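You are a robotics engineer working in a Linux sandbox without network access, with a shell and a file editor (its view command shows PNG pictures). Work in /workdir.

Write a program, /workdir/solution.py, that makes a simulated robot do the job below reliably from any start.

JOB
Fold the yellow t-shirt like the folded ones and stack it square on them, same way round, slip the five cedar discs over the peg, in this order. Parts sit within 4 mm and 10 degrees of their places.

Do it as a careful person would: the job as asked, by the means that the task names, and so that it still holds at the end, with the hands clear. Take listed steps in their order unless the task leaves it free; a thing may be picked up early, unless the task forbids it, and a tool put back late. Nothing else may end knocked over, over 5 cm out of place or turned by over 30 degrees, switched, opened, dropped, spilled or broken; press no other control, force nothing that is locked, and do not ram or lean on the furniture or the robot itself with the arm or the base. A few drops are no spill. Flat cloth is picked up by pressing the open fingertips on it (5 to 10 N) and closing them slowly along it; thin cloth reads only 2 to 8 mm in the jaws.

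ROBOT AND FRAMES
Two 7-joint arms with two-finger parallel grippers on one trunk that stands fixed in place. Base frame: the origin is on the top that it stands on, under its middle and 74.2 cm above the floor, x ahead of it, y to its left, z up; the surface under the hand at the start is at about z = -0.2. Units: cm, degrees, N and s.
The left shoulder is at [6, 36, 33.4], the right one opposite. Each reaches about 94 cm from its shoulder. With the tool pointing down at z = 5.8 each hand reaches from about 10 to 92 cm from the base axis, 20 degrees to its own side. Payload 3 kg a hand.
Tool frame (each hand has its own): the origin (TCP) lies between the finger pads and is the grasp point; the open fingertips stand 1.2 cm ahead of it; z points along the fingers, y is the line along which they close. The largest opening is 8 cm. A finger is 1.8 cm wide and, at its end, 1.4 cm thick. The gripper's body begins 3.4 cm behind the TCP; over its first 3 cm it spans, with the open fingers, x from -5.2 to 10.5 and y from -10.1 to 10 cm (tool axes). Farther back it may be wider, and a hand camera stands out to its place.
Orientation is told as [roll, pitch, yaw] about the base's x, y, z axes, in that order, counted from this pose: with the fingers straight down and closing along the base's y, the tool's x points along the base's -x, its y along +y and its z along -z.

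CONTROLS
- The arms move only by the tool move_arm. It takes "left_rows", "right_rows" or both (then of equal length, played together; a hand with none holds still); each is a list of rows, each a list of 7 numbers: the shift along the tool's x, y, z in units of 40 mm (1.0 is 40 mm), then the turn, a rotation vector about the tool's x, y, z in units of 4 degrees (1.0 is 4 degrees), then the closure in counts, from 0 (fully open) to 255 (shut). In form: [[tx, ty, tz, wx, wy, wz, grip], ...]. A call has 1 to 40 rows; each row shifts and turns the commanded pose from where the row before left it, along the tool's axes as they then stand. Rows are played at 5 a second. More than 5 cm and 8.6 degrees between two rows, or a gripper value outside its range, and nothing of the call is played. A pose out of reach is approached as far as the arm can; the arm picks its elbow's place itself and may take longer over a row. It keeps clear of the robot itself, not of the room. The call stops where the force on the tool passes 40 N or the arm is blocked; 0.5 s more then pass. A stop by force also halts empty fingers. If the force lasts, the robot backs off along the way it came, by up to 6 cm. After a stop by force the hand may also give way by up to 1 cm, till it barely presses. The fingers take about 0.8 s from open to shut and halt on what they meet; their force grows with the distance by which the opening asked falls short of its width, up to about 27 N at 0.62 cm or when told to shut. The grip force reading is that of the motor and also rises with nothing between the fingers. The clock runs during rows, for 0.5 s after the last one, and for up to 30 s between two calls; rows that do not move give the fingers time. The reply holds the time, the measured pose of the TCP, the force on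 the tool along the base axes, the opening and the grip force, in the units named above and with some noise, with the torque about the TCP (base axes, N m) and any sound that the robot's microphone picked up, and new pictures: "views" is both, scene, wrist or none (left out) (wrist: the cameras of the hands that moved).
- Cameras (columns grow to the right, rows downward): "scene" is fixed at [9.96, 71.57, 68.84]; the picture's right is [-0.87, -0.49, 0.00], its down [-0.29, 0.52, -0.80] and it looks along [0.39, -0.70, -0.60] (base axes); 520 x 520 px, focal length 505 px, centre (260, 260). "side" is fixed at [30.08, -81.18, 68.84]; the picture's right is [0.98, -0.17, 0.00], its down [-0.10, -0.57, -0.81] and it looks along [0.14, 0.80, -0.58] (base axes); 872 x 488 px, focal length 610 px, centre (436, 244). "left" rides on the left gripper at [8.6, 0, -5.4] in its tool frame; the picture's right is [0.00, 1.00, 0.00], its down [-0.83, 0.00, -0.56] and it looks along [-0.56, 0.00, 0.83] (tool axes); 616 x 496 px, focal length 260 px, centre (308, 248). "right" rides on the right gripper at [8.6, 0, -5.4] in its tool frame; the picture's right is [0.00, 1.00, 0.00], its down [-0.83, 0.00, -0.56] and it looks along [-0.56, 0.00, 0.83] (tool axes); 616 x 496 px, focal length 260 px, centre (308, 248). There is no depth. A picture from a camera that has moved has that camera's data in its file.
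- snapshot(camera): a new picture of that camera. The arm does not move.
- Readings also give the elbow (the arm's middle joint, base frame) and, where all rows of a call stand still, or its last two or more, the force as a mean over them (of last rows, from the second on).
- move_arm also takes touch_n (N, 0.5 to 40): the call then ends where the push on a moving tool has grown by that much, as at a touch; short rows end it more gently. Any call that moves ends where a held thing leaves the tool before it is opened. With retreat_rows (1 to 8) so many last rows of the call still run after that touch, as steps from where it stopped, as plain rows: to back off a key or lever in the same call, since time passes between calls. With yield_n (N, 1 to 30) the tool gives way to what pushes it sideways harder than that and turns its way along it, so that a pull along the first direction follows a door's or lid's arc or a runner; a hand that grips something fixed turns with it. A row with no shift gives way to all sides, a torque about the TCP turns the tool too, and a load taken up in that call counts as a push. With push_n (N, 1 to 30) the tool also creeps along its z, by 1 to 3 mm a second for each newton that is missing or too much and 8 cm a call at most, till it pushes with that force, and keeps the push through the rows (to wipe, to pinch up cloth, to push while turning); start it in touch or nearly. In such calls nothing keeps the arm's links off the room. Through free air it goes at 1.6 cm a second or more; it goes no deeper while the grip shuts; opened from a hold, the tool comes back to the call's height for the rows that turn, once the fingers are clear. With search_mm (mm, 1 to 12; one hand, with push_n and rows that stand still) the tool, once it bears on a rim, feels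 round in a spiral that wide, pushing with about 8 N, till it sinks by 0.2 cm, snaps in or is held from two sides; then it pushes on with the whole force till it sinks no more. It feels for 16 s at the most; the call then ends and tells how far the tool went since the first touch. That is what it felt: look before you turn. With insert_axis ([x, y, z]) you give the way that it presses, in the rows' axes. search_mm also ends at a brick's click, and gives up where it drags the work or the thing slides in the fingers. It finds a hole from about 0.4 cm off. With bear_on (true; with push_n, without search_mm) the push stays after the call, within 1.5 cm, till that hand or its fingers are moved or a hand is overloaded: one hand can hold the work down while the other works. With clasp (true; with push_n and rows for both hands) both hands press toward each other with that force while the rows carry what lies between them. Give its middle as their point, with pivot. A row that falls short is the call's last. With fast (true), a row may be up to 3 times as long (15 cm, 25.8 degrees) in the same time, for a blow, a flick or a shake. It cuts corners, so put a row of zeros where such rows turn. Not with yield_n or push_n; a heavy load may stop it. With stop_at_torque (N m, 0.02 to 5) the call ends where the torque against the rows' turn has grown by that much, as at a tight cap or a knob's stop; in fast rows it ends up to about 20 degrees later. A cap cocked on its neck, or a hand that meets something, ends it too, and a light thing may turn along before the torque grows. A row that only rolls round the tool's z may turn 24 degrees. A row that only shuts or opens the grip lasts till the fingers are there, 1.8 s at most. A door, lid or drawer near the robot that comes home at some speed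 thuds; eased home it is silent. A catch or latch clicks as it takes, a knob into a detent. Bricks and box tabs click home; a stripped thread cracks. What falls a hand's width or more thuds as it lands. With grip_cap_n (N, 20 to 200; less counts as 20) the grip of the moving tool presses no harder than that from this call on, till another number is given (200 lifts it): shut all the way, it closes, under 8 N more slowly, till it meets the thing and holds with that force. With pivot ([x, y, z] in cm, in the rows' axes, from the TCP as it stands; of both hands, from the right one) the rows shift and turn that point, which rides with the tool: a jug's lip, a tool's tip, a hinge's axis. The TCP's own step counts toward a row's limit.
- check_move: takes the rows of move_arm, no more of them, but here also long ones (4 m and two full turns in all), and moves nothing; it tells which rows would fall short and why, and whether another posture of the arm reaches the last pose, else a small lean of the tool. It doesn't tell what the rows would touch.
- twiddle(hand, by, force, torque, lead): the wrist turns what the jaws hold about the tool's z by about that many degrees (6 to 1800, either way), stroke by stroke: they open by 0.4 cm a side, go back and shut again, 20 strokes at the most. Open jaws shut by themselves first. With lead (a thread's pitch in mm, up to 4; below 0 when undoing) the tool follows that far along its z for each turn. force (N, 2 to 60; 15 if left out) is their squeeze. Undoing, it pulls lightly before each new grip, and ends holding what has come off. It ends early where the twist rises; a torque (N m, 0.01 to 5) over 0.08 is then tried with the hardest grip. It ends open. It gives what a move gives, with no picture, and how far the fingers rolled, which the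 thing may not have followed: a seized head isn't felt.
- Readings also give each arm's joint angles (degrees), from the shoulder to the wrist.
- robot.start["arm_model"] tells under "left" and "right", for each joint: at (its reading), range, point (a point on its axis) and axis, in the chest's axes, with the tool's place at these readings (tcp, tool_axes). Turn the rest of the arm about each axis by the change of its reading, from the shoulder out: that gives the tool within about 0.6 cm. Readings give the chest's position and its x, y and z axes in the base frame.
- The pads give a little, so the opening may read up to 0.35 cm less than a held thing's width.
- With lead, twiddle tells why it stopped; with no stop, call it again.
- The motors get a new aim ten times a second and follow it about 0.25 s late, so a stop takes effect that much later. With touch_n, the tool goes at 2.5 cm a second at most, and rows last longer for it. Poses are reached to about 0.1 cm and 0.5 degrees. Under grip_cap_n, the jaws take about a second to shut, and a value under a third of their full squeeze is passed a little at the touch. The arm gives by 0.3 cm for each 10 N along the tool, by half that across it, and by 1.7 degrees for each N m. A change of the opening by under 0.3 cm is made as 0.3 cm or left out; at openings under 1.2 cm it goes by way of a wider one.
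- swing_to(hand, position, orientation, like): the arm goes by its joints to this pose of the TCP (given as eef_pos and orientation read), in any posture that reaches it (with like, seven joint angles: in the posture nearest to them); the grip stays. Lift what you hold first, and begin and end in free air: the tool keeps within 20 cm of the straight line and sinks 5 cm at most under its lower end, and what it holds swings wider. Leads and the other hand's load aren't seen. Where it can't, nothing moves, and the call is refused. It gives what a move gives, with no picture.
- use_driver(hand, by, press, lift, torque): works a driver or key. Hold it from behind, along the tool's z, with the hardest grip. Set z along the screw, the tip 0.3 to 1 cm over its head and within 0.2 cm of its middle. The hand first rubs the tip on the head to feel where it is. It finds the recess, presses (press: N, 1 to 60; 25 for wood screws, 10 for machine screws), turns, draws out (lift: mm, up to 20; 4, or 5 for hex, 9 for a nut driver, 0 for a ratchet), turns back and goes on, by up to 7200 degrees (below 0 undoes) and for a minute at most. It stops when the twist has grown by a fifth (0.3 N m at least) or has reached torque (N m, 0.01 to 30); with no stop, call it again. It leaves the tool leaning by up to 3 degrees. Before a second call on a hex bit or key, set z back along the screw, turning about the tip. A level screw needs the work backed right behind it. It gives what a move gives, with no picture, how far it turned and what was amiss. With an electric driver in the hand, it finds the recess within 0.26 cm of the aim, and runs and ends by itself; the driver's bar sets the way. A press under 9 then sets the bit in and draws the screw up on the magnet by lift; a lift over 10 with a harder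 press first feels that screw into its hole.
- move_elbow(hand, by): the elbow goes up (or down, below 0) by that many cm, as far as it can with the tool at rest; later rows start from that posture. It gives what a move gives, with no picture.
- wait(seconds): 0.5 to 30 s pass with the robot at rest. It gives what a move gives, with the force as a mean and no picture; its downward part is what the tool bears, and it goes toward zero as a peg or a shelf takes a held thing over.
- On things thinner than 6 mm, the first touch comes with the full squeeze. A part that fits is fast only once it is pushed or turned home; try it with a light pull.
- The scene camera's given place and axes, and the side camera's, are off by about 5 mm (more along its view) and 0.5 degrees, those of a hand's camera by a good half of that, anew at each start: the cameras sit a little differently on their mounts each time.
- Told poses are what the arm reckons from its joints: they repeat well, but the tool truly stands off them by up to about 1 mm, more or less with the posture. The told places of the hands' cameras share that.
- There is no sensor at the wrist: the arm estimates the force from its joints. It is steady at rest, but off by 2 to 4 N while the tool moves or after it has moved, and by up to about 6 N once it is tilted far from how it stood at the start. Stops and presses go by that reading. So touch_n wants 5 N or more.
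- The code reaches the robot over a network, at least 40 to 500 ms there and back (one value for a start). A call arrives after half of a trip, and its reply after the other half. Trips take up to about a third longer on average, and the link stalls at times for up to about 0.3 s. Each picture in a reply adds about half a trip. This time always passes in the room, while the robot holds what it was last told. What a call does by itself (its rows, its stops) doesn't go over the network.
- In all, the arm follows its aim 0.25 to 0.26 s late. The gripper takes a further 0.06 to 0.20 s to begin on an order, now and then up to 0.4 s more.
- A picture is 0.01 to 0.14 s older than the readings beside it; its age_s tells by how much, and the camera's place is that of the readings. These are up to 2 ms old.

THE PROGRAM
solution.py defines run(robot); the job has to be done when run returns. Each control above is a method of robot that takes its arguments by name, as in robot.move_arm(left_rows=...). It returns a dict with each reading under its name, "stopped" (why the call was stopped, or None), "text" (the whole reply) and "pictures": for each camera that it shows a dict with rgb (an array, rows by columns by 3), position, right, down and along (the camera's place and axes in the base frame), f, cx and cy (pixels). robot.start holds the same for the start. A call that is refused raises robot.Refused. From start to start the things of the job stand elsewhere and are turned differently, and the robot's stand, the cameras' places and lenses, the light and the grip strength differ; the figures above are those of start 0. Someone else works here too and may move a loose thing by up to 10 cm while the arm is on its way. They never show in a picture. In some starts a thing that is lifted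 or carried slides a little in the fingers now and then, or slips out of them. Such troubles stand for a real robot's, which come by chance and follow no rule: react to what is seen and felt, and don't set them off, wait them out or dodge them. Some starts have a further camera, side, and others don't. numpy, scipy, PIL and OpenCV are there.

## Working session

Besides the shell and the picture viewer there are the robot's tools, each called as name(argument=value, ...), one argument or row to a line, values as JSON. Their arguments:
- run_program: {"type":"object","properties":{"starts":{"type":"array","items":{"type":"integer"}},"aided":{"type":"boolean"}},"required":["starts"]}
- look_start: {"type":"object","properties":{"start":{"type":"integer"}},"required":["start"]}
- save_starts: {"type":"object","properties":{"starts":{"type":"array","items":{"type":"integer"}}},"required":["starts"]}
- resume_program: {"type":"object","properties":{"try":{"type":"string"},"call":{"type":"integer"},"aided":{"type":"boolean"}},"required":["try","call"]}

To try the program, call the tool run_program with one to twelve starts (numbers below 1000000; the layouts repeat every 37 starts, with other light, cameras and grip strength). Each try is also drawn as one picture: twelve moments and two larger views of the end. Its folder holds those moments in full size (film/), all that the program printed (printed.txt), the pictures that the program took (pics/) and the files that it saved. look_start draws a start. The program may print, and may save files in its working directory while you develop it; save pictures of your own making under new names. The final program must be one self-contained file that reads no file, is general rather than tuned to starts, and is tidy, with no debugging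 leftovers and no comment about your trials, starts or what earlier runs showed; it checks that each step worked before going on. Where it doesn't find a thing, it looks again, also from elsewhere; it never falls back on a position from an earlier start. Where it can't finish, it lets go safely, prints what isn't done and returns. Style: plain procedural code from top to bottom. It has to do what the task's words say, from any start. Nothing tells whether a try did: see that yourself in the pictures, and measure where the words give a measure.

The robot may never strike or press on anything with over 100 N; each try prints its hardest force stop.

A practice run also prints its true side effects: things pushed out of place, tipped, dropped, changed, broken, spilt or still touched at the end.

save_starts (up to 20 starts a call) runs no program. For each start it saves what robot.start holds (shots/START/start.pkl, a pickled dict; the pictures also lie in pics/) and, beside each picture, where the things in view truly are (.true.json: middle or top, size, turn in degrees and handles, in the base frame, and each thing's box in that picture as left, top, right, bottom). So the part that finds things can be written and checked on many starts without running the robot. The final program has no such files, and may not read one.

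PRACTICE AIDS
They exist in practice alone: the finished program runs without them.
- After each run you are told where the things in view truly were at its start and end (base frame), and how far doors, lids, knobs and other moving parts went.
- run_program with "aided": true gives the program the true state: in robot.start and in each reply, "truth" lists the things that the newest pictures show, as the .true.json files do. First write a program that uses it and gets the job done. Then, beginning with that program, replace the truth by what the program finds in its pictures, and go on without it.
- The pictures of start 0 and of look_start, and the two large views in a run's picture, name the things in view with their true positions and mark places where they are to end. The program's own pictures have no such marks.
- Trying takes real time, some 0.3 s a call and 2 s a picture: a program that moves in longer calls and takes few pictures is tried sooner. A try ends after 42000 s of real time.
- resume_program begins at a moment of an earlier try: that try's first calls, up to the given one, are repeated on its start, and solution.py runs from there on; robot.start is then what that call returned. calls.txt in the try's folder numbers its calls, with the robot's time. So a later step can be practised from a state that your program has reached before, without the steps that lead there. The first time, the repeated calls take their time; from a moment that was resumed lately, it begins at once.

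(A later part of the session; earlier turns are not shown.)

```bash
cd /workdir && cat src/2_vision.py src/3_model.py
```

```text
# ---------------------------------------------------------------- seeing

def eye_pose(hand, spot, height, yaw, tilt=0.0):
    """The pose with the hand's camera over a spot, looking down, or by tilt degrees ahead."""
    q = place(hand, spot, world["table_z"] + height, yaw, unit(yaw) * (34.2 - tilt))
    q[..., :3] -= tool_axes(q) @ CAMERA
    return q


def picture(hand):
    return world["robot"].snapshot(camera=hand)["pictures"][hand]


def seen_at(pic, points):
    """The colours that a hand's picture shows at these points, and whether it sees them past its open fingers."""
    rays = points - pic["position"]
    ahead = np.maximum(rays @ np.asarray(pic["along"]), 1e-3)
    right, down = rays @ np.asarray(pic["right"]) / ahead, rays @ np.asarray(pic["down"]) / ahead
    col, row = pic["cx"] + pic["f"] * right - 0.5, pic["cy"] + pic["f"] * down - 0.5
    smooth = cv2.GaussianBlur(pic["rgb"].astype(np.float32), (0, 0), 0.7)
    rgb = cv2.remap(smooth, col.astype(np.float32), row.astype(np.float32), cv2.INTER_LINEAR) + 4
    seen = (col > 1) & (col < smooth.shape[1] - 2) & (row > 1) & (down < 0.7) & ((down < 0.26) | (abs(right) < 0.3))
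    return rgb, seen


def top_view(pic, height):
    return seen_at(pic, np.dstack([CELLS, np.full(CELLS.shape[:2], world["table_z"] + height)]))


def redness(rgb):
    return (rgb[..., 0] - rgb[..., 1]) / np.maximum(rgb[..., 0], rgb[..., 1])


def yellowness(rgb):
    return 1 - rgb[..., 2] / rgb[..., 1] - 1.3 * abs(redness(rgb))


def tidied(mask, operation, size):
    kernel = cv2.getStructuringElement(cv2.MORPH_ELLIPSE, (int(size * PX) | 1,) * 2)
    return cv2.morphologyEx(mask.astype(np.uint8), operation, kernel) > 0


def largest(mask):
    labels, count = ndimage.label(mask)
    return labels == 1 + np.argmax(np.bincount(labels.ravel())[1:]) if count else mask


def area(mask):
    return mask.sum() / PX ** 2


def outline_of(mask):
    contours = cv2.findContours(mask.astype(np.uint8), cv2.RETR_EXTERNAL, cv2.CHAIN_APPROX_NONE)[0]
    return resample(MAP_CORNER + max(contours, key=len)[:, 0, ::-1] / PX, 0.7)


def box_of(outline, angle):
    """The rectangle that an outline follows best, as a frame (x within 45 degrees of angle) and its size."""
    angles = angle + np.arange(-45, 45, 0.5)
    spans = [np.percentile(outline @ unit(angles + turn).T, [7, 93], axis=0) for turn in (0, 90)]
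    best = np.argmin(np.diff(spans[0], axis=0) * np.diff(spans[1], axis=0))
    frame = frame_at((0, 0), angles[best])
    low, high = into(frame, outline).min(0), into(frame, outline).max(0)
    return frame_at(out_of(frame, (low + high) / 2), angles[best]), high - low


def find_pile(pic):
    """The top folded shirt: a frame whose x runs from its collar to its fold, and its size."""
    rgb, seen = top_view(pic, 4.2)
    green = -redness(rgb)
    bright = seen & (rgb[..., 1] > 0.4 * np.percentile(rgb[..., 1][seen], 80)) & (rgb[..., 1] > 0.9 * rgb[..., 2])
    level = (np.percentile(green[bright], 40) + np.sort(green[bright])[-150 * PX ** 2:].min()) / 2
    labels = ndimage.label(tidied(bright & (green > level), cv2.MORPH_OPEN, 0.8))[0]
    patches = 1 + np.flatnonzero(np.bincount(labels.ravel())[1:] > 200 * PX ** 2)
    for label in sorted(patches, key=lambda patch: -green[labels == patch].mean()):
        mask = ndimage.binary_fill_holes(labels == label)
        frame, size = box_of(outline_of(mask), 0)
        if size[0] < size[1]:
            frame, size = box_of(outline_of(mask), heading(frame[2]))
        if size[0] < 30 and area(mask) > 0.7 * size.prod():
            along = into(frame, CELLS[mask])[:, 0]
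            if np.sum(along > size[0] / 2 - 2) < np.sum(along < 2 - size[0] / 2):
                frame = frame_at(frame[0], heading(-frame[1]))
            return {"frame": frame, "size": size, "mask": mask, "level": level, "whole": seen[tidied(mask, cv2.MORPH_DILATE, 2)].all()}
    return None


def find_shirt(pic, height=0.5):
    """The yellow shirt as seen from above, with the place of the red dot of its print if that shows."""
    rgb, seen = top_view(pic, height)
    yellow = yellowness(rgb)
    lit = seen & (world["on_table"] > -4) & (rgb[..., 1] > 25)
    if area(lit) < 150:
        return None
    cloth = np.sort(yellow[lit])[-100 * PX ** 2]
    if cloth < max(np.percentile(yellow[lit], 30), 0) + 0.22:
        return None
    wood = np.median(yellow[lit & (yellow < cloth - 0.2)]).clip(0)
    mask = tidied(lit & (yellow > (cloth + wood) / 2), cv2.MORPH_OPEN, 0.6)
    tint = redness(rgb) - np.median(redness(rgb)[lit])
    printed = tidied(mask, cv2.MORPH_DILATE, 5) & lit & (abs(tint) > 0.15) & (world["free"] > 1) & (rgb.max(-1) > 50)
    printed &= (tint < 0) | (rgb[..., 0] > 0.7 * np.median(rgb[..., 0][lit]))
    mask = ndimage.binary_fill_holes(largest(tidied(mask | tidied(printed, cv2.MORPH_OPEN, 0.6), cv2.MORPH_CLOSE, 1.4)))
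    if area(mask) < 100:
        return None
    red = (redness(rgb) - np.median(redness(rgb)[mask])) * (mask & (rgb[..., 0] > 0.75 * np.median(rgb[..., 0][mask])))
    labels = ndimage.label(tidied(red > max(0.14, red.max() / 2), cv2.MORPH_OPEN, 1.2))[0]
    dot = (labels > 0) & (labels == labels.flat[np.argmax(cv2.blur(red - yellow, (2 * PX, 2 * PX)) + 9 * (labels > 0))])
    return {"mask": mask, "depth": depth_in(mask), "outline": outline_of(mask), "rgb": rgb,
            "dot": CELLS[dot].mean(0) if area(dot) > 3 else None,
            "whole": seen[tidied(mask, cv2.MORPH_DILATE, 1)].all()}


def flap_edge(shirt, frame, low, high):
    """How dark the darkest thin line in a rectangle of the plain cloth is. Over 1, it is taken for the edge of a flap."""
    rgb, mask = shirt["rgb"], shirt["mask"]
    tint = redness(rgb) - np.median(redness(rgb)[mask])
    printed = mask & (abs(tint) > 0.13) & ((tint < 0) | (rgb[..., 0] > 0.75 * np.median(rgb[..., 0][mask])))
    plain = (shirt["depth"] > 0.6) & ~tidied(tidied(printed, cv2.MORPH_OPEN, 1), cv2.MORPH_DILATE, 1.2)
    shade = np.where(plain, np.log(rgb).mean(-1), np.nan)
    strokes = np.array([out_of(frame_at((0, 0), angle), grid_of(np.linspace(-2, 2, 7), (-0.5, 0, 0.5))) for angle in range(0, 180, 15)])
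    middles = out_of(frame, grid_of(*np.linspace(low, high, 50).T))
    darkness = np.median(sample(shade, middles[:, :, None, None, None] + strokes) @ (0.5, -1, 0.5), -1)
    grain = np.nanmedian(abs(shade[3:] - shade[:-3]))
    return np.nan_to_num(darkness).max() / (2.8 * grain + 0.034)


def ring_of(grid, radius):
    """A map's values on a circle round each cell."""
    return np.array([np.roll(grid, shift, (0, 1)) for shift in np.round(unit(np.arange(0, 360, 30)) * radius * PX).astype(int)])


def peaks_of(score, least):
    peaks = (score == ndimage.maximum_filter(score, 3 * PX)) & (score > least)
    spots = []
    for peak, top in sorted(zip(CELLS[peaks].tolist(), score[peaks]), key=lambda found: -found[1]):
        weights = np.maximum(0, score - top / 2) * (length(CELLS - peak) < 1.2)
        spots.append(np.average(CELLS.reshape(-1, 2), axis=0, weights=weights.ravel()))
    return spots


def find_peg(pic, near, within):
    """The peg, from a picture taken about straight above it: a spot of pale wood with the brown board all round.

    The board's label can look much the same, so a spot where the peg is expected counts before all others."""
    rgb, seen = top_view(pic, near[2] - world["table_z"])
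    pale = np.log(cv2.GaussianBlur(np.maximum(2 * rgb[..., 1] - rgb[..., 2], 4), (0, 0), 0.15 * PX))
    score = (pale - ring_of(pale, 1.6).max(0)) * (seen & (rgb[..., 2] < 0.85 * rgb[..., 0]))
    for radius in (2, within):
        spots = peaks_of(score * (length(CELLS - near[:2]) < radius), 0.2)
        if spots:
            return np.r_[spots[0], near[2]]
    return None


def find_discs(pic, height=2.2, on_rim=False):
    """The middles of orange rings whose tops are at about this height over the table, or of any small orange spots."""
    rgb, seen = top_view(pic, height)
    orange = cv2.GaussianBlur(rgb[..., 0] - rgb[..., 1], (0, 0), 0.12 * PX) * seen
    ring, around = np.sort(ring_of(orange, 1.2), axis=0), np.sort(ring_of(orange, DISC_RADIUS + 0.9), axis=0)
    score = np.minimum(ring[1] - orange, 1.3 * (ring[1] - around[6])) / (abs(ring[6]) + 15)
    if on_rim:
        spot = cv2.GaussianBlur(orange, (0, 0), 0.8 * PX)
        score = 1.25 * (spot - around[10]) / (abs(spot) + 15) * ring_of(seen, 3).all(0)
    return peaks_of(score * (world["on_table"] > 0), 0.25)


def find_edge(pic, middle, angle, reach):
    """The table's edge that lies toward angle from a spot: its outward normal and its offset along that."""
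    best = (-np.inf, None, None)
    offsets = np.arange(8, 60, 0.5)
    for normal in angle + np.arange(-8, 8.1, 1):
        points = out_of(frame_at(middle, normal), grid_of(offsets, np.arange(-reach, reach)))
        rgb, seen = seen_at(pic, np.dstack([points, np.full(points.shape[:2], world["table_z"])]))
        wood = np.minimum(yellowness(rgb), 0.15) + 0.1 * np.log(rgb[..., 1])
        drop = np.where(seen[:-3] & seen[3:], np.clip(wood[:-3] - wood[3:], -0.3, 0.3), 0).mean(1)
        drop = ndimage.gaussian_filter1d(drop, 1)
        if drop.max() > best[0]:
            best = (drop.max(), unit(normal), middle @ unit(normal) + offsets[np.argmax(drop)] + 0.75)
    return best[1:]


def map_table(pics):
    """Note where the table ends, which part of it is bare, and the middle of the room for folding."""
    pile = world["pile"]["frame"]
    far, far_at = find_edge(pics["right"], out_of(pile, (-5, -40)), heading(pile[1]), 22)
    side, side_at = find_edge(pics["right"], out_of(pile, (-8, -40)), heading(far) - 90, 20)
    world["on_table"] = np.minimum(far_at - CELLS @ far, side_at - CELLS @ side).astype(np.float32)
    world["work"] = frame_at(np.linalg.solve([far, side], [far_at - 20, (side_at + pile[0] @ side + 10) / 2]), heading(far))
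    views = {hand: top_view(pic, 0.5) for hand, pic in pics.items()}
    nearer = length(CELLS - pics["left"]["position"][:2]) < length(CELLS - pics["right"]["position"][:2]) + 20
    things = np.zeros(CELLS.shape[:2], bool)
    for hand, share in (("left", nearer), ("right", ~(nearer & views["left"][1]))):
        rgb, seen = views[hand]
        seen, brown = seen & (world["on_table"] > 1.5), redness(rgb) + rgb[..., 2] / rgb[..., 1] / 2
        things |= seen & share & (brown > np.median(brown[seen]) + 0.08) & (rgb[..., 0] > 35)
    labels = ndimage.label(tidied(things, cv2.MORPH_OPEN, 1.0))[0]
    things = (labels > 0) & (np.bincount(labels.ravel())[labels] > 25 * PX ** 2)
    stack = tidied(world["pile"]["mask"], cv2.MORPH_DILATE, 1.5)
    bare = ~(things | tidied(stack, cv2.MORPH_DILATE, 3))
    for x, y, radius, foot, top in POSTS:
        bare &= (CELLS[..., 0] > x + min(radius, 9)) | (abs(CELLS[..., 1] - y) > radius)
    world.update(bare=depth_in(bare), free=np.minimum(depth_in(bare), world["on_table"]))
    world["obstacles"].update(low=(depth_in(things), 3.0), pile=(depth_in(stack) + 1.2, PILE_TOP + 1.5))


def bare_spot(room):
    """A pose of the right hand just over the table, where there is room and both hands reach."""
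    room = np.minimum(room, 13) - 0.05 * length(CELLS - world["peg"][:2])
    spots = CELLS[::PX, ::PX][((room > 1) & (CELLS[..., 1] < world["peg"][1]))[::PX, ::PX]]
    poses = {hand: place(hand, spots, world["table_z"] + 3.2, heading(spots - SHOULDER[hand][:2]) + 2 * MID_YAW[hand]) for hand in HANDS}
    return poses["right"][np.argmax(sample(room, spots) + 5 * np.minimum(leeway("right", poses["right"]), 4)
                                    + 0.5 * np.minimum(leeway("left", poses["left"]), 4))]


def feel_height(q):
    """The height of what the right hand's fingertips meet under a pose, or nan."""
    look_from({"left": rest_pose("left"), "right": raised(q, 14)})
    for _ in range(4 * go({"right": q}, gap=3)):
        if touch_down("right", raised(q, -4.5)):
            grip(["right"], [3] * 5, push_n=9)
        if reading("right", "ft_force")[2] > 5.5:
            return pose("right")[2] - TIP
    return np.nan


def feel_table(shirt):
    """Find the table's height by touch. It counts once two spots agree."""
    room, heights = np.minimum(world["free"], -shirt["depth"]), []
    for _ in range(4):
        q = bare_spot(room)
        room = np.where(length(CELLS - q[:2]) < 8, 0, room)
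        heights.append(feel_height(q))
        for earlier in heights[:-1]:
            if abs(earlier - heights[-1]) < 0.3:
                world["table_z"] = earlier
                return True
    return False


def look_from(stop):
    """Bring the hands to these poses and open the fingers out of the cameras' view."""
    bring(stop)
    if any(world["gap"][hand] < 8 for hand in stop):
        grip(stop, [8])


def view_from_above(hand, spot, height, tilt, aside=()):
    """A hand's picture from over a spot. It faces the table's far edge, unless the arm has more room otherwise."""
    poses = eye_pose(hand, spot, height, heading(world["work"][1]) + np.array([0, 30, -30, 60, -60, 90, -90, 130, 180]), tilt)
    look_from({hand: poses[np.argmax(np.minimum(leeway(hand, poses), 3))], **{other: rest_pose(other) for other in aside}})
    return picture(hand)


def survey():
    """Find the pile, the peg, the table's edges and height, and the room to work in."""
    for spot, beside in [((48, 12), (6, 0)), ((55, 28), (8, 3)), ((45, -8), (8, -3)), ((35, 20), (3, 0)), ((60, 5), (7, 0))]:
        look_from({"left": eye_pose("left", spot, 52, 0, 8), "right": eye_pose("right", np.add(spot, (0, -50)), 50, 0, 8)})
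        pile = find_pile(picture("left"))
        if pile is None:
            continue
        ahead = frame_at(pile["frame"][0], wrap(4 * heading(pile["frame"][1])) / 4)
        before_pile = out_of(ahead, np.subtract((-pile["size"][0] / 2, 0), beside))
        look_from({"left": eye_pose("left", before_pile, 48, heading(ahead[1]), 12),
                   "right": eye_pose("right", out_of(ahead, (-2, -46)), 52, heading(ahead[1]), 10)})
        pics = {hand: picture(hand) for hand in HANDS}
        pile, peg = find_pile(pics["left"]), find_peg(pics["left"], np.r_[before_pile, PEG_TOP], 9)
        if pile is None or peg is None or length(pile["frame"][0] - ahead[0]) > 12:
            continue
        world.update(pile=pile, peg=peg)
        map_table(pics)
        shirt = find_shirt(pics["right"]) or look_at_shirt()
        if shirt and feel_table(shirt) and look_at_pile():
            world["peg"][2] = world["table_z"] + PEG_TOP
            map_table(pics)
            return True
    return False


def over_pile():
    return view_from_above("left", world["pile"]["frame"][0], 44, 8, ["right"])


def look_at_pile():
    pile = find_pile(over_pile())
    if pile and pile["whole"]:
        world["pile"] = pile
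    return pile is world["pile"]


def look_at_shirt():
    """See the whole shirt from above with the right hand's camera, from several places if need be."""
    shirt = None
    for spot in out_of(world["work"], [(0, 0), (0, 25), (-12, -15), (10, -10)]):
        if shirt:
            spot = (shirt["outline"].min(0) + shirt["outline"].max(0)) / 2
        shirt = find_shirt(view_from_above("right", spot, 50, 10, ["left"]))
        if shirt and shirt["whole"]:
            break
    return shirt


# ---------------------------------------------------------------- how the shirt lies

SHIRT_RIM = resample(SHIRT, 1.5)
SHIRT_DEPTH = depth_in(region(SHIRT + (40, 0)))


def in_shirt(points):
    return sample(SHIRT_DEPTH, points + (40, 0))


def past_crease(lie, points):
    """A lie is [x, y, turn, crease angle, crease offset]: the flat shirt, folded once along a line, on the table."""
    return (points - (0, 21)) @ unit(lie[3]) - lie[4]


def mirrored(lie, points):
    return points - 2 * past_crease(lie, points)[..., None] * unit(lie[3])


def on_table(lie, points):
    points = np.asarray(points, float)
    return out_of(frame_at(lie[:2], lie[2]), np.where(past_crease(lie, points)[..., None] > 0, mirrored(lie, points), points))


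def misfit(lie, shirt):
    rim = into(frame_at(lie[:2], lie[2]), shirt["outline"][::2])
    inside = np.minimum(np.maximum(in_shirt(rim), in_shirt(mirrored(lie, rim))), -past_crease(lie, rim) - 0.3)
    outside = np.minimum(sample(shirt["depth"], on_table(lie, SHIRT_RIM)), 0)
    dot = 0 if shirt["dot"] is None else max(0, length(on_table(lie, DOT) - shirt["dot"]) - 1.5)
    return np.r_[inside, outside, [dot] * 8]


def refine(lie, shirt):
    for scale in (2.0, 0.7):
        lie = optimize.least_squares(misfit, lie, args=(shirt,), loss="cauchy", f_scale=scale, x_scale=[1, 1, 3, 3, 1], max_nfev=20).x
    return np.minimum(abs(misfit(lie, shirt)), 4).mean(), lie


def fit_shirt(shirt):
    """The lie that explains the shirt's outline best, and its mean error."""
    angles = np.arange(0, 360, 5)
    rays = unit(angles)
    seen = (shirt["outline"] @ rays.T).max(0)
    turned = (np.arange(len(angles)) - np.arange(len(angles))[:, None]) % len(angles)
    guesses = []
    for angle in range(0, 360, 10):
        for offset in range(0, 28, 2):
            extent = (on_table([0, 0, 0, angle, offset], SHIRT_RIM) @ rays.T).max(0)
            gaps = seen - extent[turned]
            shifts = 2 * gaps @ rays / len(angles)
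            errors = abs(gaps - shifts @ rays.T).mean(1)
            for turn in np.flatnonzero((errors < np.roll(errors, 1)) & (errors <= np.roll(errors, -1)) & (errors < 2.2)):
                lie = np.r_[shifts[turn], angles[turn], angle, offset]
                guesses.append((np.minimum(abs(misfit(lie, shirt)), 4).mean(), lie))
    starts = []
    for error, lie in sorted(guesses, key=lambda guess: guess[0]):
        if len(starts) < 10 and all(abs(wrap(lie[2:4] - other[2:4])).max() > 25 for other in starts):
            starts.append(lie)
    return min([refine(lie, shirt) for lie in starts], key=lambda fit: fit[0], default=(np.inf, None))


def face_of(lie, shirt):
    """1 if the main part of the shirt lies face up, -1 if face down, 0 if that can't be seen."""
    part = -1 if past_crease(lie, DOT) > 0 else 1
    if abs(past_crease(lie, DOT)) < 1:
        return 0
    if shirt["dot"] is not None:
        return part
    return -part if in_shirt(mirrored(lie, DOT)) < -1 else 0


def lies_single(lie, point):
    return abs(past_crease(lie, point)) < 3 or in_shirt(mirrored(lie, point)) < -1.5


def sleeve_on_top(shirt, lie, side):
    """Whether a sleeve lies flipped over onto the chest. A crease that is lifted under it would leave it there."""
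    frame = frame_at(lie[:2], lie[2])
    return sample(shirt["depth"], out_of(frame, (21 * side, 27.5))) < -2 and flap_edge(shirt, frame, (4 * side, 22), (12 * side, 34)) > 1


def inward_from(shirt, point):
    ring = unit(np.arange(0, 360, 10))
    return unit(heading(np.clip(sample(shirt["depth"], point + 2.5 * ring) + 0.3, 0, 0.6) @ ring))


def inside_corner(shirt, corner):
    """The spot to pinch for a corner of the outline: on the bare table, and deeper after each miss."""
    aim = corner + (1.5 + world["missed"]) * inward_from(shirt, corner)
    off = length(CELLS - aim) + 5 * np.maximum(0, 2.8 - world["free"]) + 20 * (shirt["depth"] < 0.7)
    return CELLS[np.unravel_index(np.argmin(off), off.shape)]


def tips_of(shirt):
    """Corners that stick out of the outline, sharpest first: (bluntness, where to pinch, inward direction)."""
    outline = shirt["outline"]
    blunt = sample(cv2.GaussianBlur(shirt["mask"].astype(np.float32), (0, 0), 3.0 * PX), outline)
    corners = np.flatnonzero(blunt == ndimage.minimum_filter1d(blunt, 13, mode="wrap"))
    spots = [inside_corner(shirt, outline[i]) for i in corners]
    return sorted([(blunt[i] + length(spot - outline[i]) / 50, spot, inward_from(shirt, outline[i])) for i, spot in zip(corners, spots)],
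                  key=lambda tip: tip[0])
```

```bash
cd /workdir && cat src/5_shirt.py; cat dev/tail.py
```

```text
# ---------------------------------------------------------------- handling the shirt

def has_cloth(hand):
    return world["gap"][hand] == 0 and reading(hand, "finger_gap") > 0.08


def pinch(stop, width):
    """Press the open fingertips on the cloth and close them slowly. True if every hand has the layers that it should.

    After too thin a pinch, the fingers spread the cloth out again and try a wider one."""
    for opening in np.minimum(width + np.array([0, 1.3]), 7.9):
        if not go({hand: raised(q, 3) for hand, q in stop.items()}, speed=18, gap=opening):
            return False
        go({hand: raised(q, length(q[4:]) / 80 - 0.35) for hand, q in stop.items()}, speed=2.4, touch_n=9)
        closing = list(np.linspace(opening, 0, int(opening / 0.75) + 1))
        grip(stop, [opening] * 2 + closing + [0], push_n=6.5)
        if min(reading(hand, "finger_force") for hand in stop) < 15:
            grip(stop, [0] * 3)
        if min(reading(hand, "finger_gap") for hand in stop) > LEAST_GAP[width]:
            world["missed"] = 0
            return True
        grip(stop, closing[::-1])
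    world["missed"] = world["missed"] % 3 + 1
    return False


def stops_of(move):
    """The stops of a move: from over its pinch, by way of the pinch, which is the third, to its end."""
    return [dict(zip(HANDS, poses)) for poses in zip(*hand_paths(move, move["style"])[0].values())]


def take_hold(move, width):
    """Bring the arms over a move's pinch in the rehearsed postures, and pinch. True if both hands have cloth."""
    above, _, stop = stops_of(move)[:3]
    world["tried"] += stop.items()
    return bring(above, move["style"].reshape(2, -1)[:, 0]) and pinch(stop, width)


def carry(*stops, **options):
    return go(*stops, **options) and all(map(has_cloth, stops[0]))


def trail_out(hand):
    """Let the shirt hang from one hand, then trail it out along the table."""
    other = OTHER[hand]
    look_from({other: rest_pose(other)})
    stops = plan_trail(hand)
    if carry(*stops[:2], speed=30, turn=60) or has_cloth(hand):
        go(stops[2])
        world.update(tried=[], last_tip=pose(hand)[:2])
    let_go([hand], 3)


def give_up_hold():
    """After a hold went wrong, get the shirt back onto the table and the hands off it."""
    holding = [hand for hand in HANDS if has_cloth(hand)]
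    high = holding and pose(holding[-1])[2] > world["table_z"] + 6
    keep = holding[-1:] if high else []
    others = [hand for hand in HANDS if hand not in keep and world["gap"][hand] < 8]
    if others:
        let_go(others, 4)
    if keep:
        trail_out(keep[0])


def lay_down(stops, speed):
    """Carry the cloth through these stops, and let go of it for the last one."""
    if not (all(map(has_cloth, HANDS)) and carry(*stops[:-2], speed=speed)):
        return give_up_hold()
    grip(HANDS, [2.8])
    go(stops[-1], speed=10)
    world.update(tried=[], last_tip=np.inf)
    return True


def lift_and_lay(move):
    """Pinch two points, let the shirt hang taut between them, and lay it down as planned."""
    lay, top = move["lay"], np.argmax(move["profile"][:, 0] > 1)
    width = CREASE_PINCH if move["hold"][0] == "crease" else CORNER_PINCH
    if not (take_hold(move, width) and carry(*stops_of(move)[3:top], speed=28, turn=55)):
        return give_up_hold()
    spread = np.r_[(move["slack"] + 0.6) / 2 * unit(lay[2]), 0, 0, 0, 0]
    go({"left": pose("left") + spread, "right": pose("right") - spread}, speed=1.6, touch_n=5)
    lay[3] = length(pose("left")[:2] - pose("right")[:2]) - 0.6
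    return lay_down(stops_of(move)[top:], 22)


def lift_by_a_tip(tips, height=0.0):
    """Pinch the best of these corners, which lie at this height, and trail the shirt out by it.

    After a trail, the best is far from where the shirt was held, as that hung lowest."""
    turn, lean = (g.ravel() for g in np.meshgrid((0, 180, 30, -30, 60, -60), (0, 15, -15)))
    choices = []
    for (blunt, point, inward), hand in itertools.product(tips, HANDS):
        yaw = heading(inward) + turn
        poses = place(hand, point, world["table_z"] + height + PINCH_Z, yaw, -lean[:, None] * unit(yaw))
        paths = np.linspace(raised(poses, CLEAR_Z), poses, 3, axis=1)
        costs = length(rehearse({hand: paths}, {hand: upright(hand, paths[:, 0])})) ** 2 + abs(turn) % 170 / 12 + abs(lean) / 10
        costs += 100 * blunt + 40 * (hand == "left") + wariness(hand, point) + 2 * max(0, 30 - length(point - world["last_tip"]))
        choices.append((costs.min(), hand, poses[np.argmin(costs)]))
    if not choices:
        return False
    hand, q = min(choices, key=lambda choice: choice[0])[1:]
    world["tried"].append((hand, q))
    if hand == "left":
        look_from({"right": rest_pose("right")})
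    if not (swing(hand, raised(q, CLEAR_Z)) and pinch({hand: q}, CORNER_PINCH)):
        return give_up_hold()
    trail_out(hand)
    return True


def next_move(shirt, done):
    """The best move with both hands, if there is one. After three creases that led nowhere, it starts over at the sleeves."""
    error, lie = fit_shirt(shirt)
    offers = holds_on(shirt, lie) if error < (0.75 if shirt["dot"] is None else 0.85) else []
    move = best_move([(cost + MOVE_COST * done[-4:-1].count(hold[0]), hold, spots) for cost, hold, spots in offers
                      if world["creases"] < 3 or hold[0] == "sleeves"])
    return best_move(holds_by_tips(shirt)) if move is None and done[-2:] != ["sleeves", "sleeves"] else move


def fold_first_side():
    """Open the shirt out, hold by hold, until it lies face up with one side folded under. Gives its lie."""
    done = []
    while world["moves_left"] > 0:
        world["moves_left"] -= 1
        shirt = look_at_shirt()
        if shirt is None:
            return None
        on_pile = CELLS[np.minimum(shirt["depth"], depth_in(world["pile"]["mask"])) > 2.8]
        if len(on_pile):
            lift_by_a_tip([(0, min(on_pile, key=sum), world["pile"]["frame"][2])], PILE_TOP + 0.4)
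            continue
        move = next_move(shirt, done)
        done.append(move["hold"][0] if move else "trail")
        world["creases"] = 0 if done[-1] in ("trail", "sleeves") else world["creases"] + (done[-1] == "crease")
        if move is None:
            lift_by_a_tip(tips_of(shirt))
        elif lift_and_lay(move) and done[-1] == "crease":
            held = held_points(move["hold"])
            turn = move["lay"][2] - heading(held[0] - held[1])
            origin = out_of(frame_at(out_of(lay_frame(move["lay"]), (0, -1)), turn), -held.mean(0))
            return np.r_[origin, turn, 90 - 90 * move["hold"][1], abs(held[0, 0])]
    return None


def fold_second_side(lie):
    """Check the first fold, then lift the other side at its crease and lay it so that its flap goes under."""
    shirt = look_at_shirt()
    if shirt is None:
        return None
    side = -np.sign(unit(lie[3])[0])
    error, lie = refine(lie, shirt)
    ends = held_points(("crease", side, 1))
    narrow = past_crease(lie, ends * (-1, 1))
    if error > 0.9 or abs(narrow).max() > 2.5 or sleeve_on_top(shirt, lie, side):
        return None
    spots = crease_spots(shirt, lie, ends + np.outer(narrow, (0.7 * side, 0)))[:, :2]
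    move = min([with_style(side_move(spots[::order], -side * unit(lie[2]))) for order in (1, -1)], key=lambda plan: plan["cost"])
    if not take_hold(move, CREASE_PINCH):
        return give_up_hold()
    return lie[2] if lay_down(stops_of(move)[3:], 16) else None


def sides_of(outline, stations):
    """The least and the greatest x of an outline at these values of y."""
    near = [outline[np.argsort(abs(outline[:, 1] - y))[:8], 0] for y in stations]
    return np.min(near, 1), np.max(near, 1)


def strip_frame(shirt, turn):
    """The middle of the strip and the way to its collar, or None if it isn't straight, even and face up."""
    box, size = box_of(shirt["outline"], turn)
    stations = np.linspace(-0.4, 0.35, 9) * size[1]
    low, high = sides_of(into(box, shirt["outline"]), stations)
    slope, middle = np.polyfit(stations, (low + high) / 2, 1)
    strip = frame_at(out_of(box, (middle, 0)), heading(box[1]) - np.degrees(slope))
    excess = high - low - strip_width()
    even = -2.4 < excess.min() and excess.max() < 3 and abs(np.median(excess)) < 1.8 and abs(size[1] - SHIRT_LENGTH - 1.5) < 4
    return strip if even and shirt["dot"] is not None and all(abs(into(strip, shirt["dot"]) - (0, 10)) < (2.2, 4)) else None


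def pat_flat(stop):
    """From where they let go of the fold, the hands pat their way toward the collar, then part."""
    along, across = world["pile"]["frame"][1:]
    steps = [(4, 0, 4)] + [(-back, 0, up) for back in (3, 7.5, 12) for up in (4, 0, -0.2, 4)] + [(-10, 6, 12)]
    go(*[{hand: stop[hand] + np.r_[x * along + side * y * across, z, 0, 0, 0] for hand, side in zip(HANDS, (1, -1))}
         for x, y, z in steps], speed=8)


def stack_on_pile(turn):
    """Check the strip, lift it across its middle, and lay it on the pile with the hem half underneath."""
    look_at_pile()
    shirt = look_at_shirt()
    strip = shirt and strip_frame(shirt, turn)
    if strip is None:
        return None
    move = with_style(pile_move(out_of(strip, cross_ends())))
    stops = stops_of(move)
    if not (move["cost"] < too_costly() and take_hold(move, WIDE_PINCH) and carry(*stops[3:-8])):
        return give_up_hold()
    if not lay_down(stops[-8:], 14):
        return None
    pat_flat(stops[-3])
    return True


def collar_offset(shirt, frame):
    """How far to the side the collar lies: it is the notch between two points at the near end of the outline."""
    half = round(HALF_SHIRT[7, 0] * PX)
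    ys = np.arange(-2 * half, 2 * half + 1) / PX
    bare = np.sum(sample(shirt["depth"], out_of(frame, grid_of(np.arange(-15, -4, 0.1), ys))) < 0, axis=0, dtype=float)
    notch = 2 * bare[half:-half] - bare[:-2 * half] - bare[2 * half:]
    return ys[half + np.argmax(ndimage.gaussian_filter1d(notch, 2))]


def fault_on_pile():
    """Look at the shirt on the pile. Gives by how many cm it is worst out of square, in itself and with the others."""
    shirt, pile = find_shirt(over_pile(), PILE_TOP + 1.5), world["pile"]
    if shirt is None or shirt["dot"] is None:
        return np.inf
    frame, half = pile["frame"], (pile["size"] + 0.7) / 2
    outline, dot = into(frame, shirt["outline"]), into(frame, shirt["dot"])
    edges = np.array([-outline.min(0), outline.max(0)]) - half
    sides = abs(np.array(sides_of(outline[:, ::-1], np.linspace(-7, 9, 9))))
    jut, inset = (sides.max(1) - np.median(sides, 1)).max(), half[1] - sides.min()
    green = (-redness(shirt["rgb"]) > pile["level"]) & (shirt["rgb"][..., 1] > np.maximum(40, shirt["rgb"][..., 2]))
    uncovered = area(green & ~shirt["mask"] & (depth_in(pile["mask"]) > -5)) / pile["size"][0]
    return max(abs(edges).max(), abs(edges.sum(0)).max(), 1.6 * jut, 0.8 * inset, uncovered, abs(dot[1]),
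               abs(collar_offset(shirt, frame)), 1.5 * flap_edge(shirt, frame, dot + (-4, -6.5), dot + (8, 6.5)))


def persisting(step, argument):
    """Do a step, and again where it went for a hold in vain. Gives None if it didn't get done."""
    for _ in range(3):
        outcome = None if argument is None else step(argument)
        if outcome is not None or not world["tried"]:
            break
    return outcome


def fold_shirt():
    """Fold the shirt and stack it, beginning again where a step went wrong. Gives by how many cm it lies out of square."""
    fault, allowed = np.inf, NEAT - 0.7
    while fault > allowed and world["moves_left"] > 20 * (fault <= NEAT) + 5 * np.isfinite(fault):
        stacked = persisting(stack_on_pile, persisting(fold_second_side, fold_first_side()))
        fault, allowed = (fault_on_pile(), min(NEAT, allowed + 0.25)) if stacked else (np.inf, allowed)
    return fault


# ================================================================ DEV ONLY
import os, time, pickle, builtins, traceback
START = int(os.getcwd().split("start")[-1].split("_")[0]) if "_start" in os.getcwd() else -1
DEV = {"n": 0, "t0": time.time(), "truth": {}, "im": None}


def log(*a):
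    with open("log.txt", "a") as f:
        builtins.print("[%5.1f %4d]" % (world["reply"].get("time", 0), time.time() - DEV["t0"]), *a, file=f)


def r1(v):
    return np.round(np.asarray(v, float), 1).tolist()


def after(name):
    def deco(hook):
        inner = globals().get(name)
        def outer(*a, **k):
            out = inner(*a, **k)
            try:
                hook(out, *a, **k)
            except Exception:
                log("HOOK", traceback.format_exc())
            return out
        globals()[name] = outer
    return deco


def PXL(q):
    return np.round((np.asarray(q)[..., :2] - MAP_CORNER)[..., ::-1] * PX).astype("int32")


def flush(text=None):
    if DEV["im"] is not None:
        if text:
            DEV["text"].append(text)
        c = PXL(world["work"][0] + (0, 8))
        im = cv2.getRectSubPix(DEV["im"], (470, 320), tuple(map(float, c)))[::-1, ::-1].copy()
        for i, t in enumerate(DEV["text"]):
            cv2.putText(im, t, (3, 315 - 14 * i), 0, .45, (255, 0, 0), 1)
        cv2.imwrite("o%02d.png" % DEV["n"], im)


def picture(hand):
    r = world["robot"].snapshot(camera=hand)
    DEV["things"] = r.get("truth", [])
    for t in DEV["things"]:
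        DEV["truth"][t["name"]] = t
    return r["pictures"][hand]


_swing = swing_straight


def swing_straight(hand, q, *a):
    robot = world["robot"]
    class Spy:
        Refused = robot.Refused
        def __getattr__(self, n):
            return getattr(robot, n)
        def swing_to(self, **k):
            try:
                r = robot.swing_to(**k)
                d = np.array(r[hand + "_joint angles"]) - k["like"]
                extra = remarks(r)
                if abs(d).max() > 6 or r["stopped"] or "leant" in r["text"]:
                    log("   swung", hand[0], d.round().astype(int).tolist(), r["stopped"] or "", extra if r["stopped"] or "leant" in r["text"] else "")
                return r
            except robot.Refused as e:
                log("   REFUSED", r1(k["position"]), r1(k["orientation"]), str(e)[:170])
                raise
    world["robot"] = Spy()
    try:
        return _swing(hand, q, *a)
    finally:
        world["robot"] = robot


@after("play")
def _(out, rows, **k):
    r = world["reply"]
    extra = remarks(r)
    if extra:
        log("   remark:", extra, [reading(h, "finger_gap") for h in HANDS], [np.round(reading(h, "joint angles")).astype(int).tolist() for h in HANDS if " hand out" in r["text"] or r["stopped"] and "touch_n" not in k])


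@after("go")
def _(out, *stops, **k):
    if not out and "touch_n" not in k:
        log("   GO FAILED", {h: (r1(q), r1(pose(h)), r1(leeway(h, q)), r1(reading(h, "elbow"))) for h, q in stops[-1].items()})
    if k.get("touch_n") == 5:
        log("   stretched to %.1f of %.1f" % (length(pose("left")[:2] - pose("right")[:2]), length(stops[-1]["left"][:2] - stops[-1]["right"][:2])), [reading(h, "ft_force") for h in HANDS])


@after("pinch")
def _(out, stop, *a, **k):
    log("   pinch", out, [(h, reading(h, "finger_gap"), reading(h, "finger_force"), r1(pose(h)[2] - world["table_z"]), reading(h, "ft_force")[2]) for h in stop])


after("grip")(lambda out, hands, gaps, **k: len(gaps) > 4 and gaps[-1] == 0 and "push_n" in k and log("   closed", [reading(h, "finger_gap") for h in hands]))


@after("survey")
def _(out):
    log("survey", out, "z %.2f" % world["table_z"], r1(world["pile"]["frame"][0]), r1(heading(world["pile"]["frame"][1])), r1(world["pile"]["size"]), "work", r1(world["work"][0]), r1(heading(world["work"][1])), {k: DEV["truth"].get("folded green t-shirt", {}).get(k) for k in ("centre", "yaw")}, DEV["truth"].get("washing board", {}).get("foot_top_z"))
    pickle.dump({k: v for k, v in world.items() if k not in ("robot", "reply")}, open("world.pkl", "wb"))


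@after("find_shirt")
def _(out, pic, *a):
    if out:
        DEV["n"] += 1
        im = np.clip(out["rgb"][..., ::-1], 0, 255).astype("uint8").copy()
        im[abs(world["free"]) < .11] = (0, 255, 0)
        cv2.polylines(im, [PXL(out["outline"])], True, (0, 0, 0), 1)
        t = DEV["truth"].get("yellow t-shirt")
        if t:
            for p, c in zip(t["own_corners"] + [t["neck"]], [(0, 0, 255)] * 2 + [(0, 160, 0)] * 2 + [(0, 0, 0)]):
                cv2.circle(im, tuple(map(int, PXL(p))), 3, c, -1)
        DEV.update(im=im, text=[], shirt=out)
        pickle.dump((pic, t), open("o%02d.pkl" % DEV["n"], "wb"))
        log("look o%02d area %d" % (DEV["n"], area(out["mask"])), "whole" if out["whole"] else "CUT", t and (t["lies_open"], r1(t["top_z"] - world["table_z"])))
        flush()


@after("fit_shirt")
def _(out, shirt):
    if out[1] is not None:
        cv2.polylines(DEV["im"], [PXL(on_table(out[1], resample(SHIRT, .5)))], True, (255, 0, 0), 1)
        flush("e %.2f face %d" % (out[0], face_of(out[1], shirt)))
        log("   fit %.2f face %d" % (out[0], face_of(out[1], shirt)))


KINDS = ['Llim', 'Lreach', 'Lpole', 'Lself', 'Lbent', 'Lhand', 'Rlim', 'Rreach', 'Rpole', 'Rself', 'Rbent', 'Rhand', 'arms', 'Ltip', 'Rtip']


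def why(m):
    f = faults_of(m, m['style'])[:-16].reshape(15, -1); r = np.where(f < .85, 3 - 2 * f, (4.75 - f) / 3)
    return ' '.join('%s%.1f@%d' % (k, x.min(), x.argmin()) for k, x in zip(KINDS, r) if x.min() < 1.3)


_take_hold = take_hold


def take_hold(m, *a):
    st, L = m["start"], m["lay"]
    for sg, c in ((1, (255, 0, 255)), (-1, (255, 128, 0))):
        cv2.circle(DEV["im"], tuple(map(int, PXL(st[:2] + sg * st[3] / 2 * unit(st[2])))), 6, c, 2)
    cv2.polylines(DEV["im"], [PXL(out_of(lay_frame(L), [(L[3] / 2, abs(L[4])), (L[3] / 2, 0), (-L[3] / 2, 0)]))], False, (255, 255, 255), 1)
    h = m.get("hold")
    text = "%s cost %.0f (%d>%d) run %.0f" % ("%s%+d%s" % (h[0], h[1], "LR"[h[2] < 0]) if h else "fold", m["cost"], st[2], L[2], L[4])
    flush(text)
    log(" MOVE", text, why(m), m["style"].round().astype(int).tolist())
    pickle.dump(m, open("m%02d.pkl" % DEV["n"], "wb"))
    return _take_hold(m, *a)


@after("strip_frame")
def _(out, s, turn):
    b, size = box_of(s["outline"], turn)
    lo, hi = sides_of(into(b, s["outline"]), (-17, -9, -1, 7, 15))
    log("   STRIP", out is not None, r1(size), "widths", r1(hi - lo), "dot", s["dot"] is not None and r1(into(b if out is None else out, s["dot"])))


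for _n in ("give_up_hold", "trail_out", "fold_second_side", "stack_on_pile"):
    after(_n)(lambda out, *a, _n=_n: log("  ", _n, out))
after("locate_peg")(lambda out: log("locate_peg", out, np.round(world["peg"], 2).tolist(), {k: DEV["truth"].get("washing board", {}).get(k) for k in ("centre", "yaw", "foot_top_z")}))
after("find_peg")(lambda out, *a: log("   find_peg", out if out is None else np.round(out, 2).tolist()))


@after("find_discs")
def _(out, pic, *a):
    T = [t["centre"][:2] for t in DEV.get("things", []) if t["name"] == "cedar disc"]
    log("   discs", r1(out), "err", T and r1([length(np.array(T) - d).min() for d in out]))


after("plan_grasp")(lambda out, *a: log("plan_grasp", out and (out[0], r1(out[1]), r1(leeway(*out))), DEV.pop("short", ""), DEV.pop("why", "")))
after("touch_down")(lambda out, h, by: log("   touch", out, "z %.2f" % (pose(h)[2] - world["table_z"]), np.round(pose(h)[:2], 2).tolist(), reading(h, "ft_force"), reading(h, "finger_gap")))
after("swing")(lambda out, h, q, *a: out or log("   SWING FAILED", h, r1(q), r1(leeway(h, q)), world["reply"]["stopped"]))
after("shortfall")(lambda out, h, way: "fall short" in out and DEV.update(short=DEV.get("short", 0) + 1, why=out[:200]))
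after("lower_to_disc")(lambda out, h, *a: log("   lower %.2f" % out, a[1], r1(pose(h)), DEV.pop("short", ""), DEV.pop("why", "")))
for _n in ("fetch_disc", "grip_centred", "slip_over_peg", "thread_discs"):
    after(_n)(lambda out, *a, _n=_n: log("  ", _n, out, [reading(h, "finger_gap") for h in HANDS]))


@after("fault_on_pile")
def _(out):
    s, pile = DEV["shirt"], world["pile"]["frame"]
    f, size = box_of(s["outline"], heading(pile[1]))
    t = DEV["truth"].get("yellow t-shirt")
    o = into(f, s["outline"])
    log("FINAL widths", r1([np.ptp(o[abs(o[:, 0] - v) < 1.2, 1]) for v in (9, 4, -1, -4, -7)]))
    log("FINAL fault %.1f" % out, "at", r1(into(pile, f[0])), r1(wrap(heading(f[1]) - heading(pile[1]))), "size", r1(size), "fill %.2f" % (area(s["mask"]) / size.prod()), t and r1(t["top_z"] - world["table_z"] - 4.9), t and r1(into(pile, np.array(t["own_corners"] + [t["neck"]])[:, :2])))
    DEV["f"] = DEV.get("f", 0) + 1
    pic = pickle.load(open("o%02d.pkl" % DEV["n"], "rb"))[0]
    g = out_of(pile, np.stack(np.meshgrid(np.arange(17, -17, -.1), np.arange(15, -15, -.1), indexing="ij"), -1))
    im = np.clip(seen_at(pic, np.dstack([g, np.full(g.shape[:2], world["table_z"] + 6)]))[0], 0, 255).astype("uint8")[..., ::-1].copy()
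    cv2.rectangle(im, (150 - 94, 170 - 114), (150 + 94, 170 + 114), (255, 0, 0), 1)
    tiles = [im]
    for cam in ("scene", "side"):
        if cam in world["robot"].start["pictures"]:
            p = picture(cam)
            d = np.r_[pile[0], 5] - p["position"]; z = d @ p["along"]
            w = int(p["f"] * 36 / z)
            tiles.append(cv2.resize(cv2.getRectSubPix(np.ascontiguousarray(p["rgb"][..., ::-1]), (w, w), (float(p["cx"] + p["f"] * (d @ p["right"]) / z), float(p["cy"] + p["f"] * (d @ p["down"]) / z))), (340, 340), interpolation=cv2.INTER_CUBIC))
    cv2.imwrite("final%d.png" % DEV["f"], np.hstack(tiles))


def remarks(r):
    return [l.replace("out of reach, approached as far as the arm can", "short").split("; the commanded")[0][:150] for l in r["text"].split("\n") if not l.startswith(("left_", "right_", "chest", "time")) and "so far" not in l[:40] and "changed by as much as was asked" not in l and "joints allow a turn" not in l]
```

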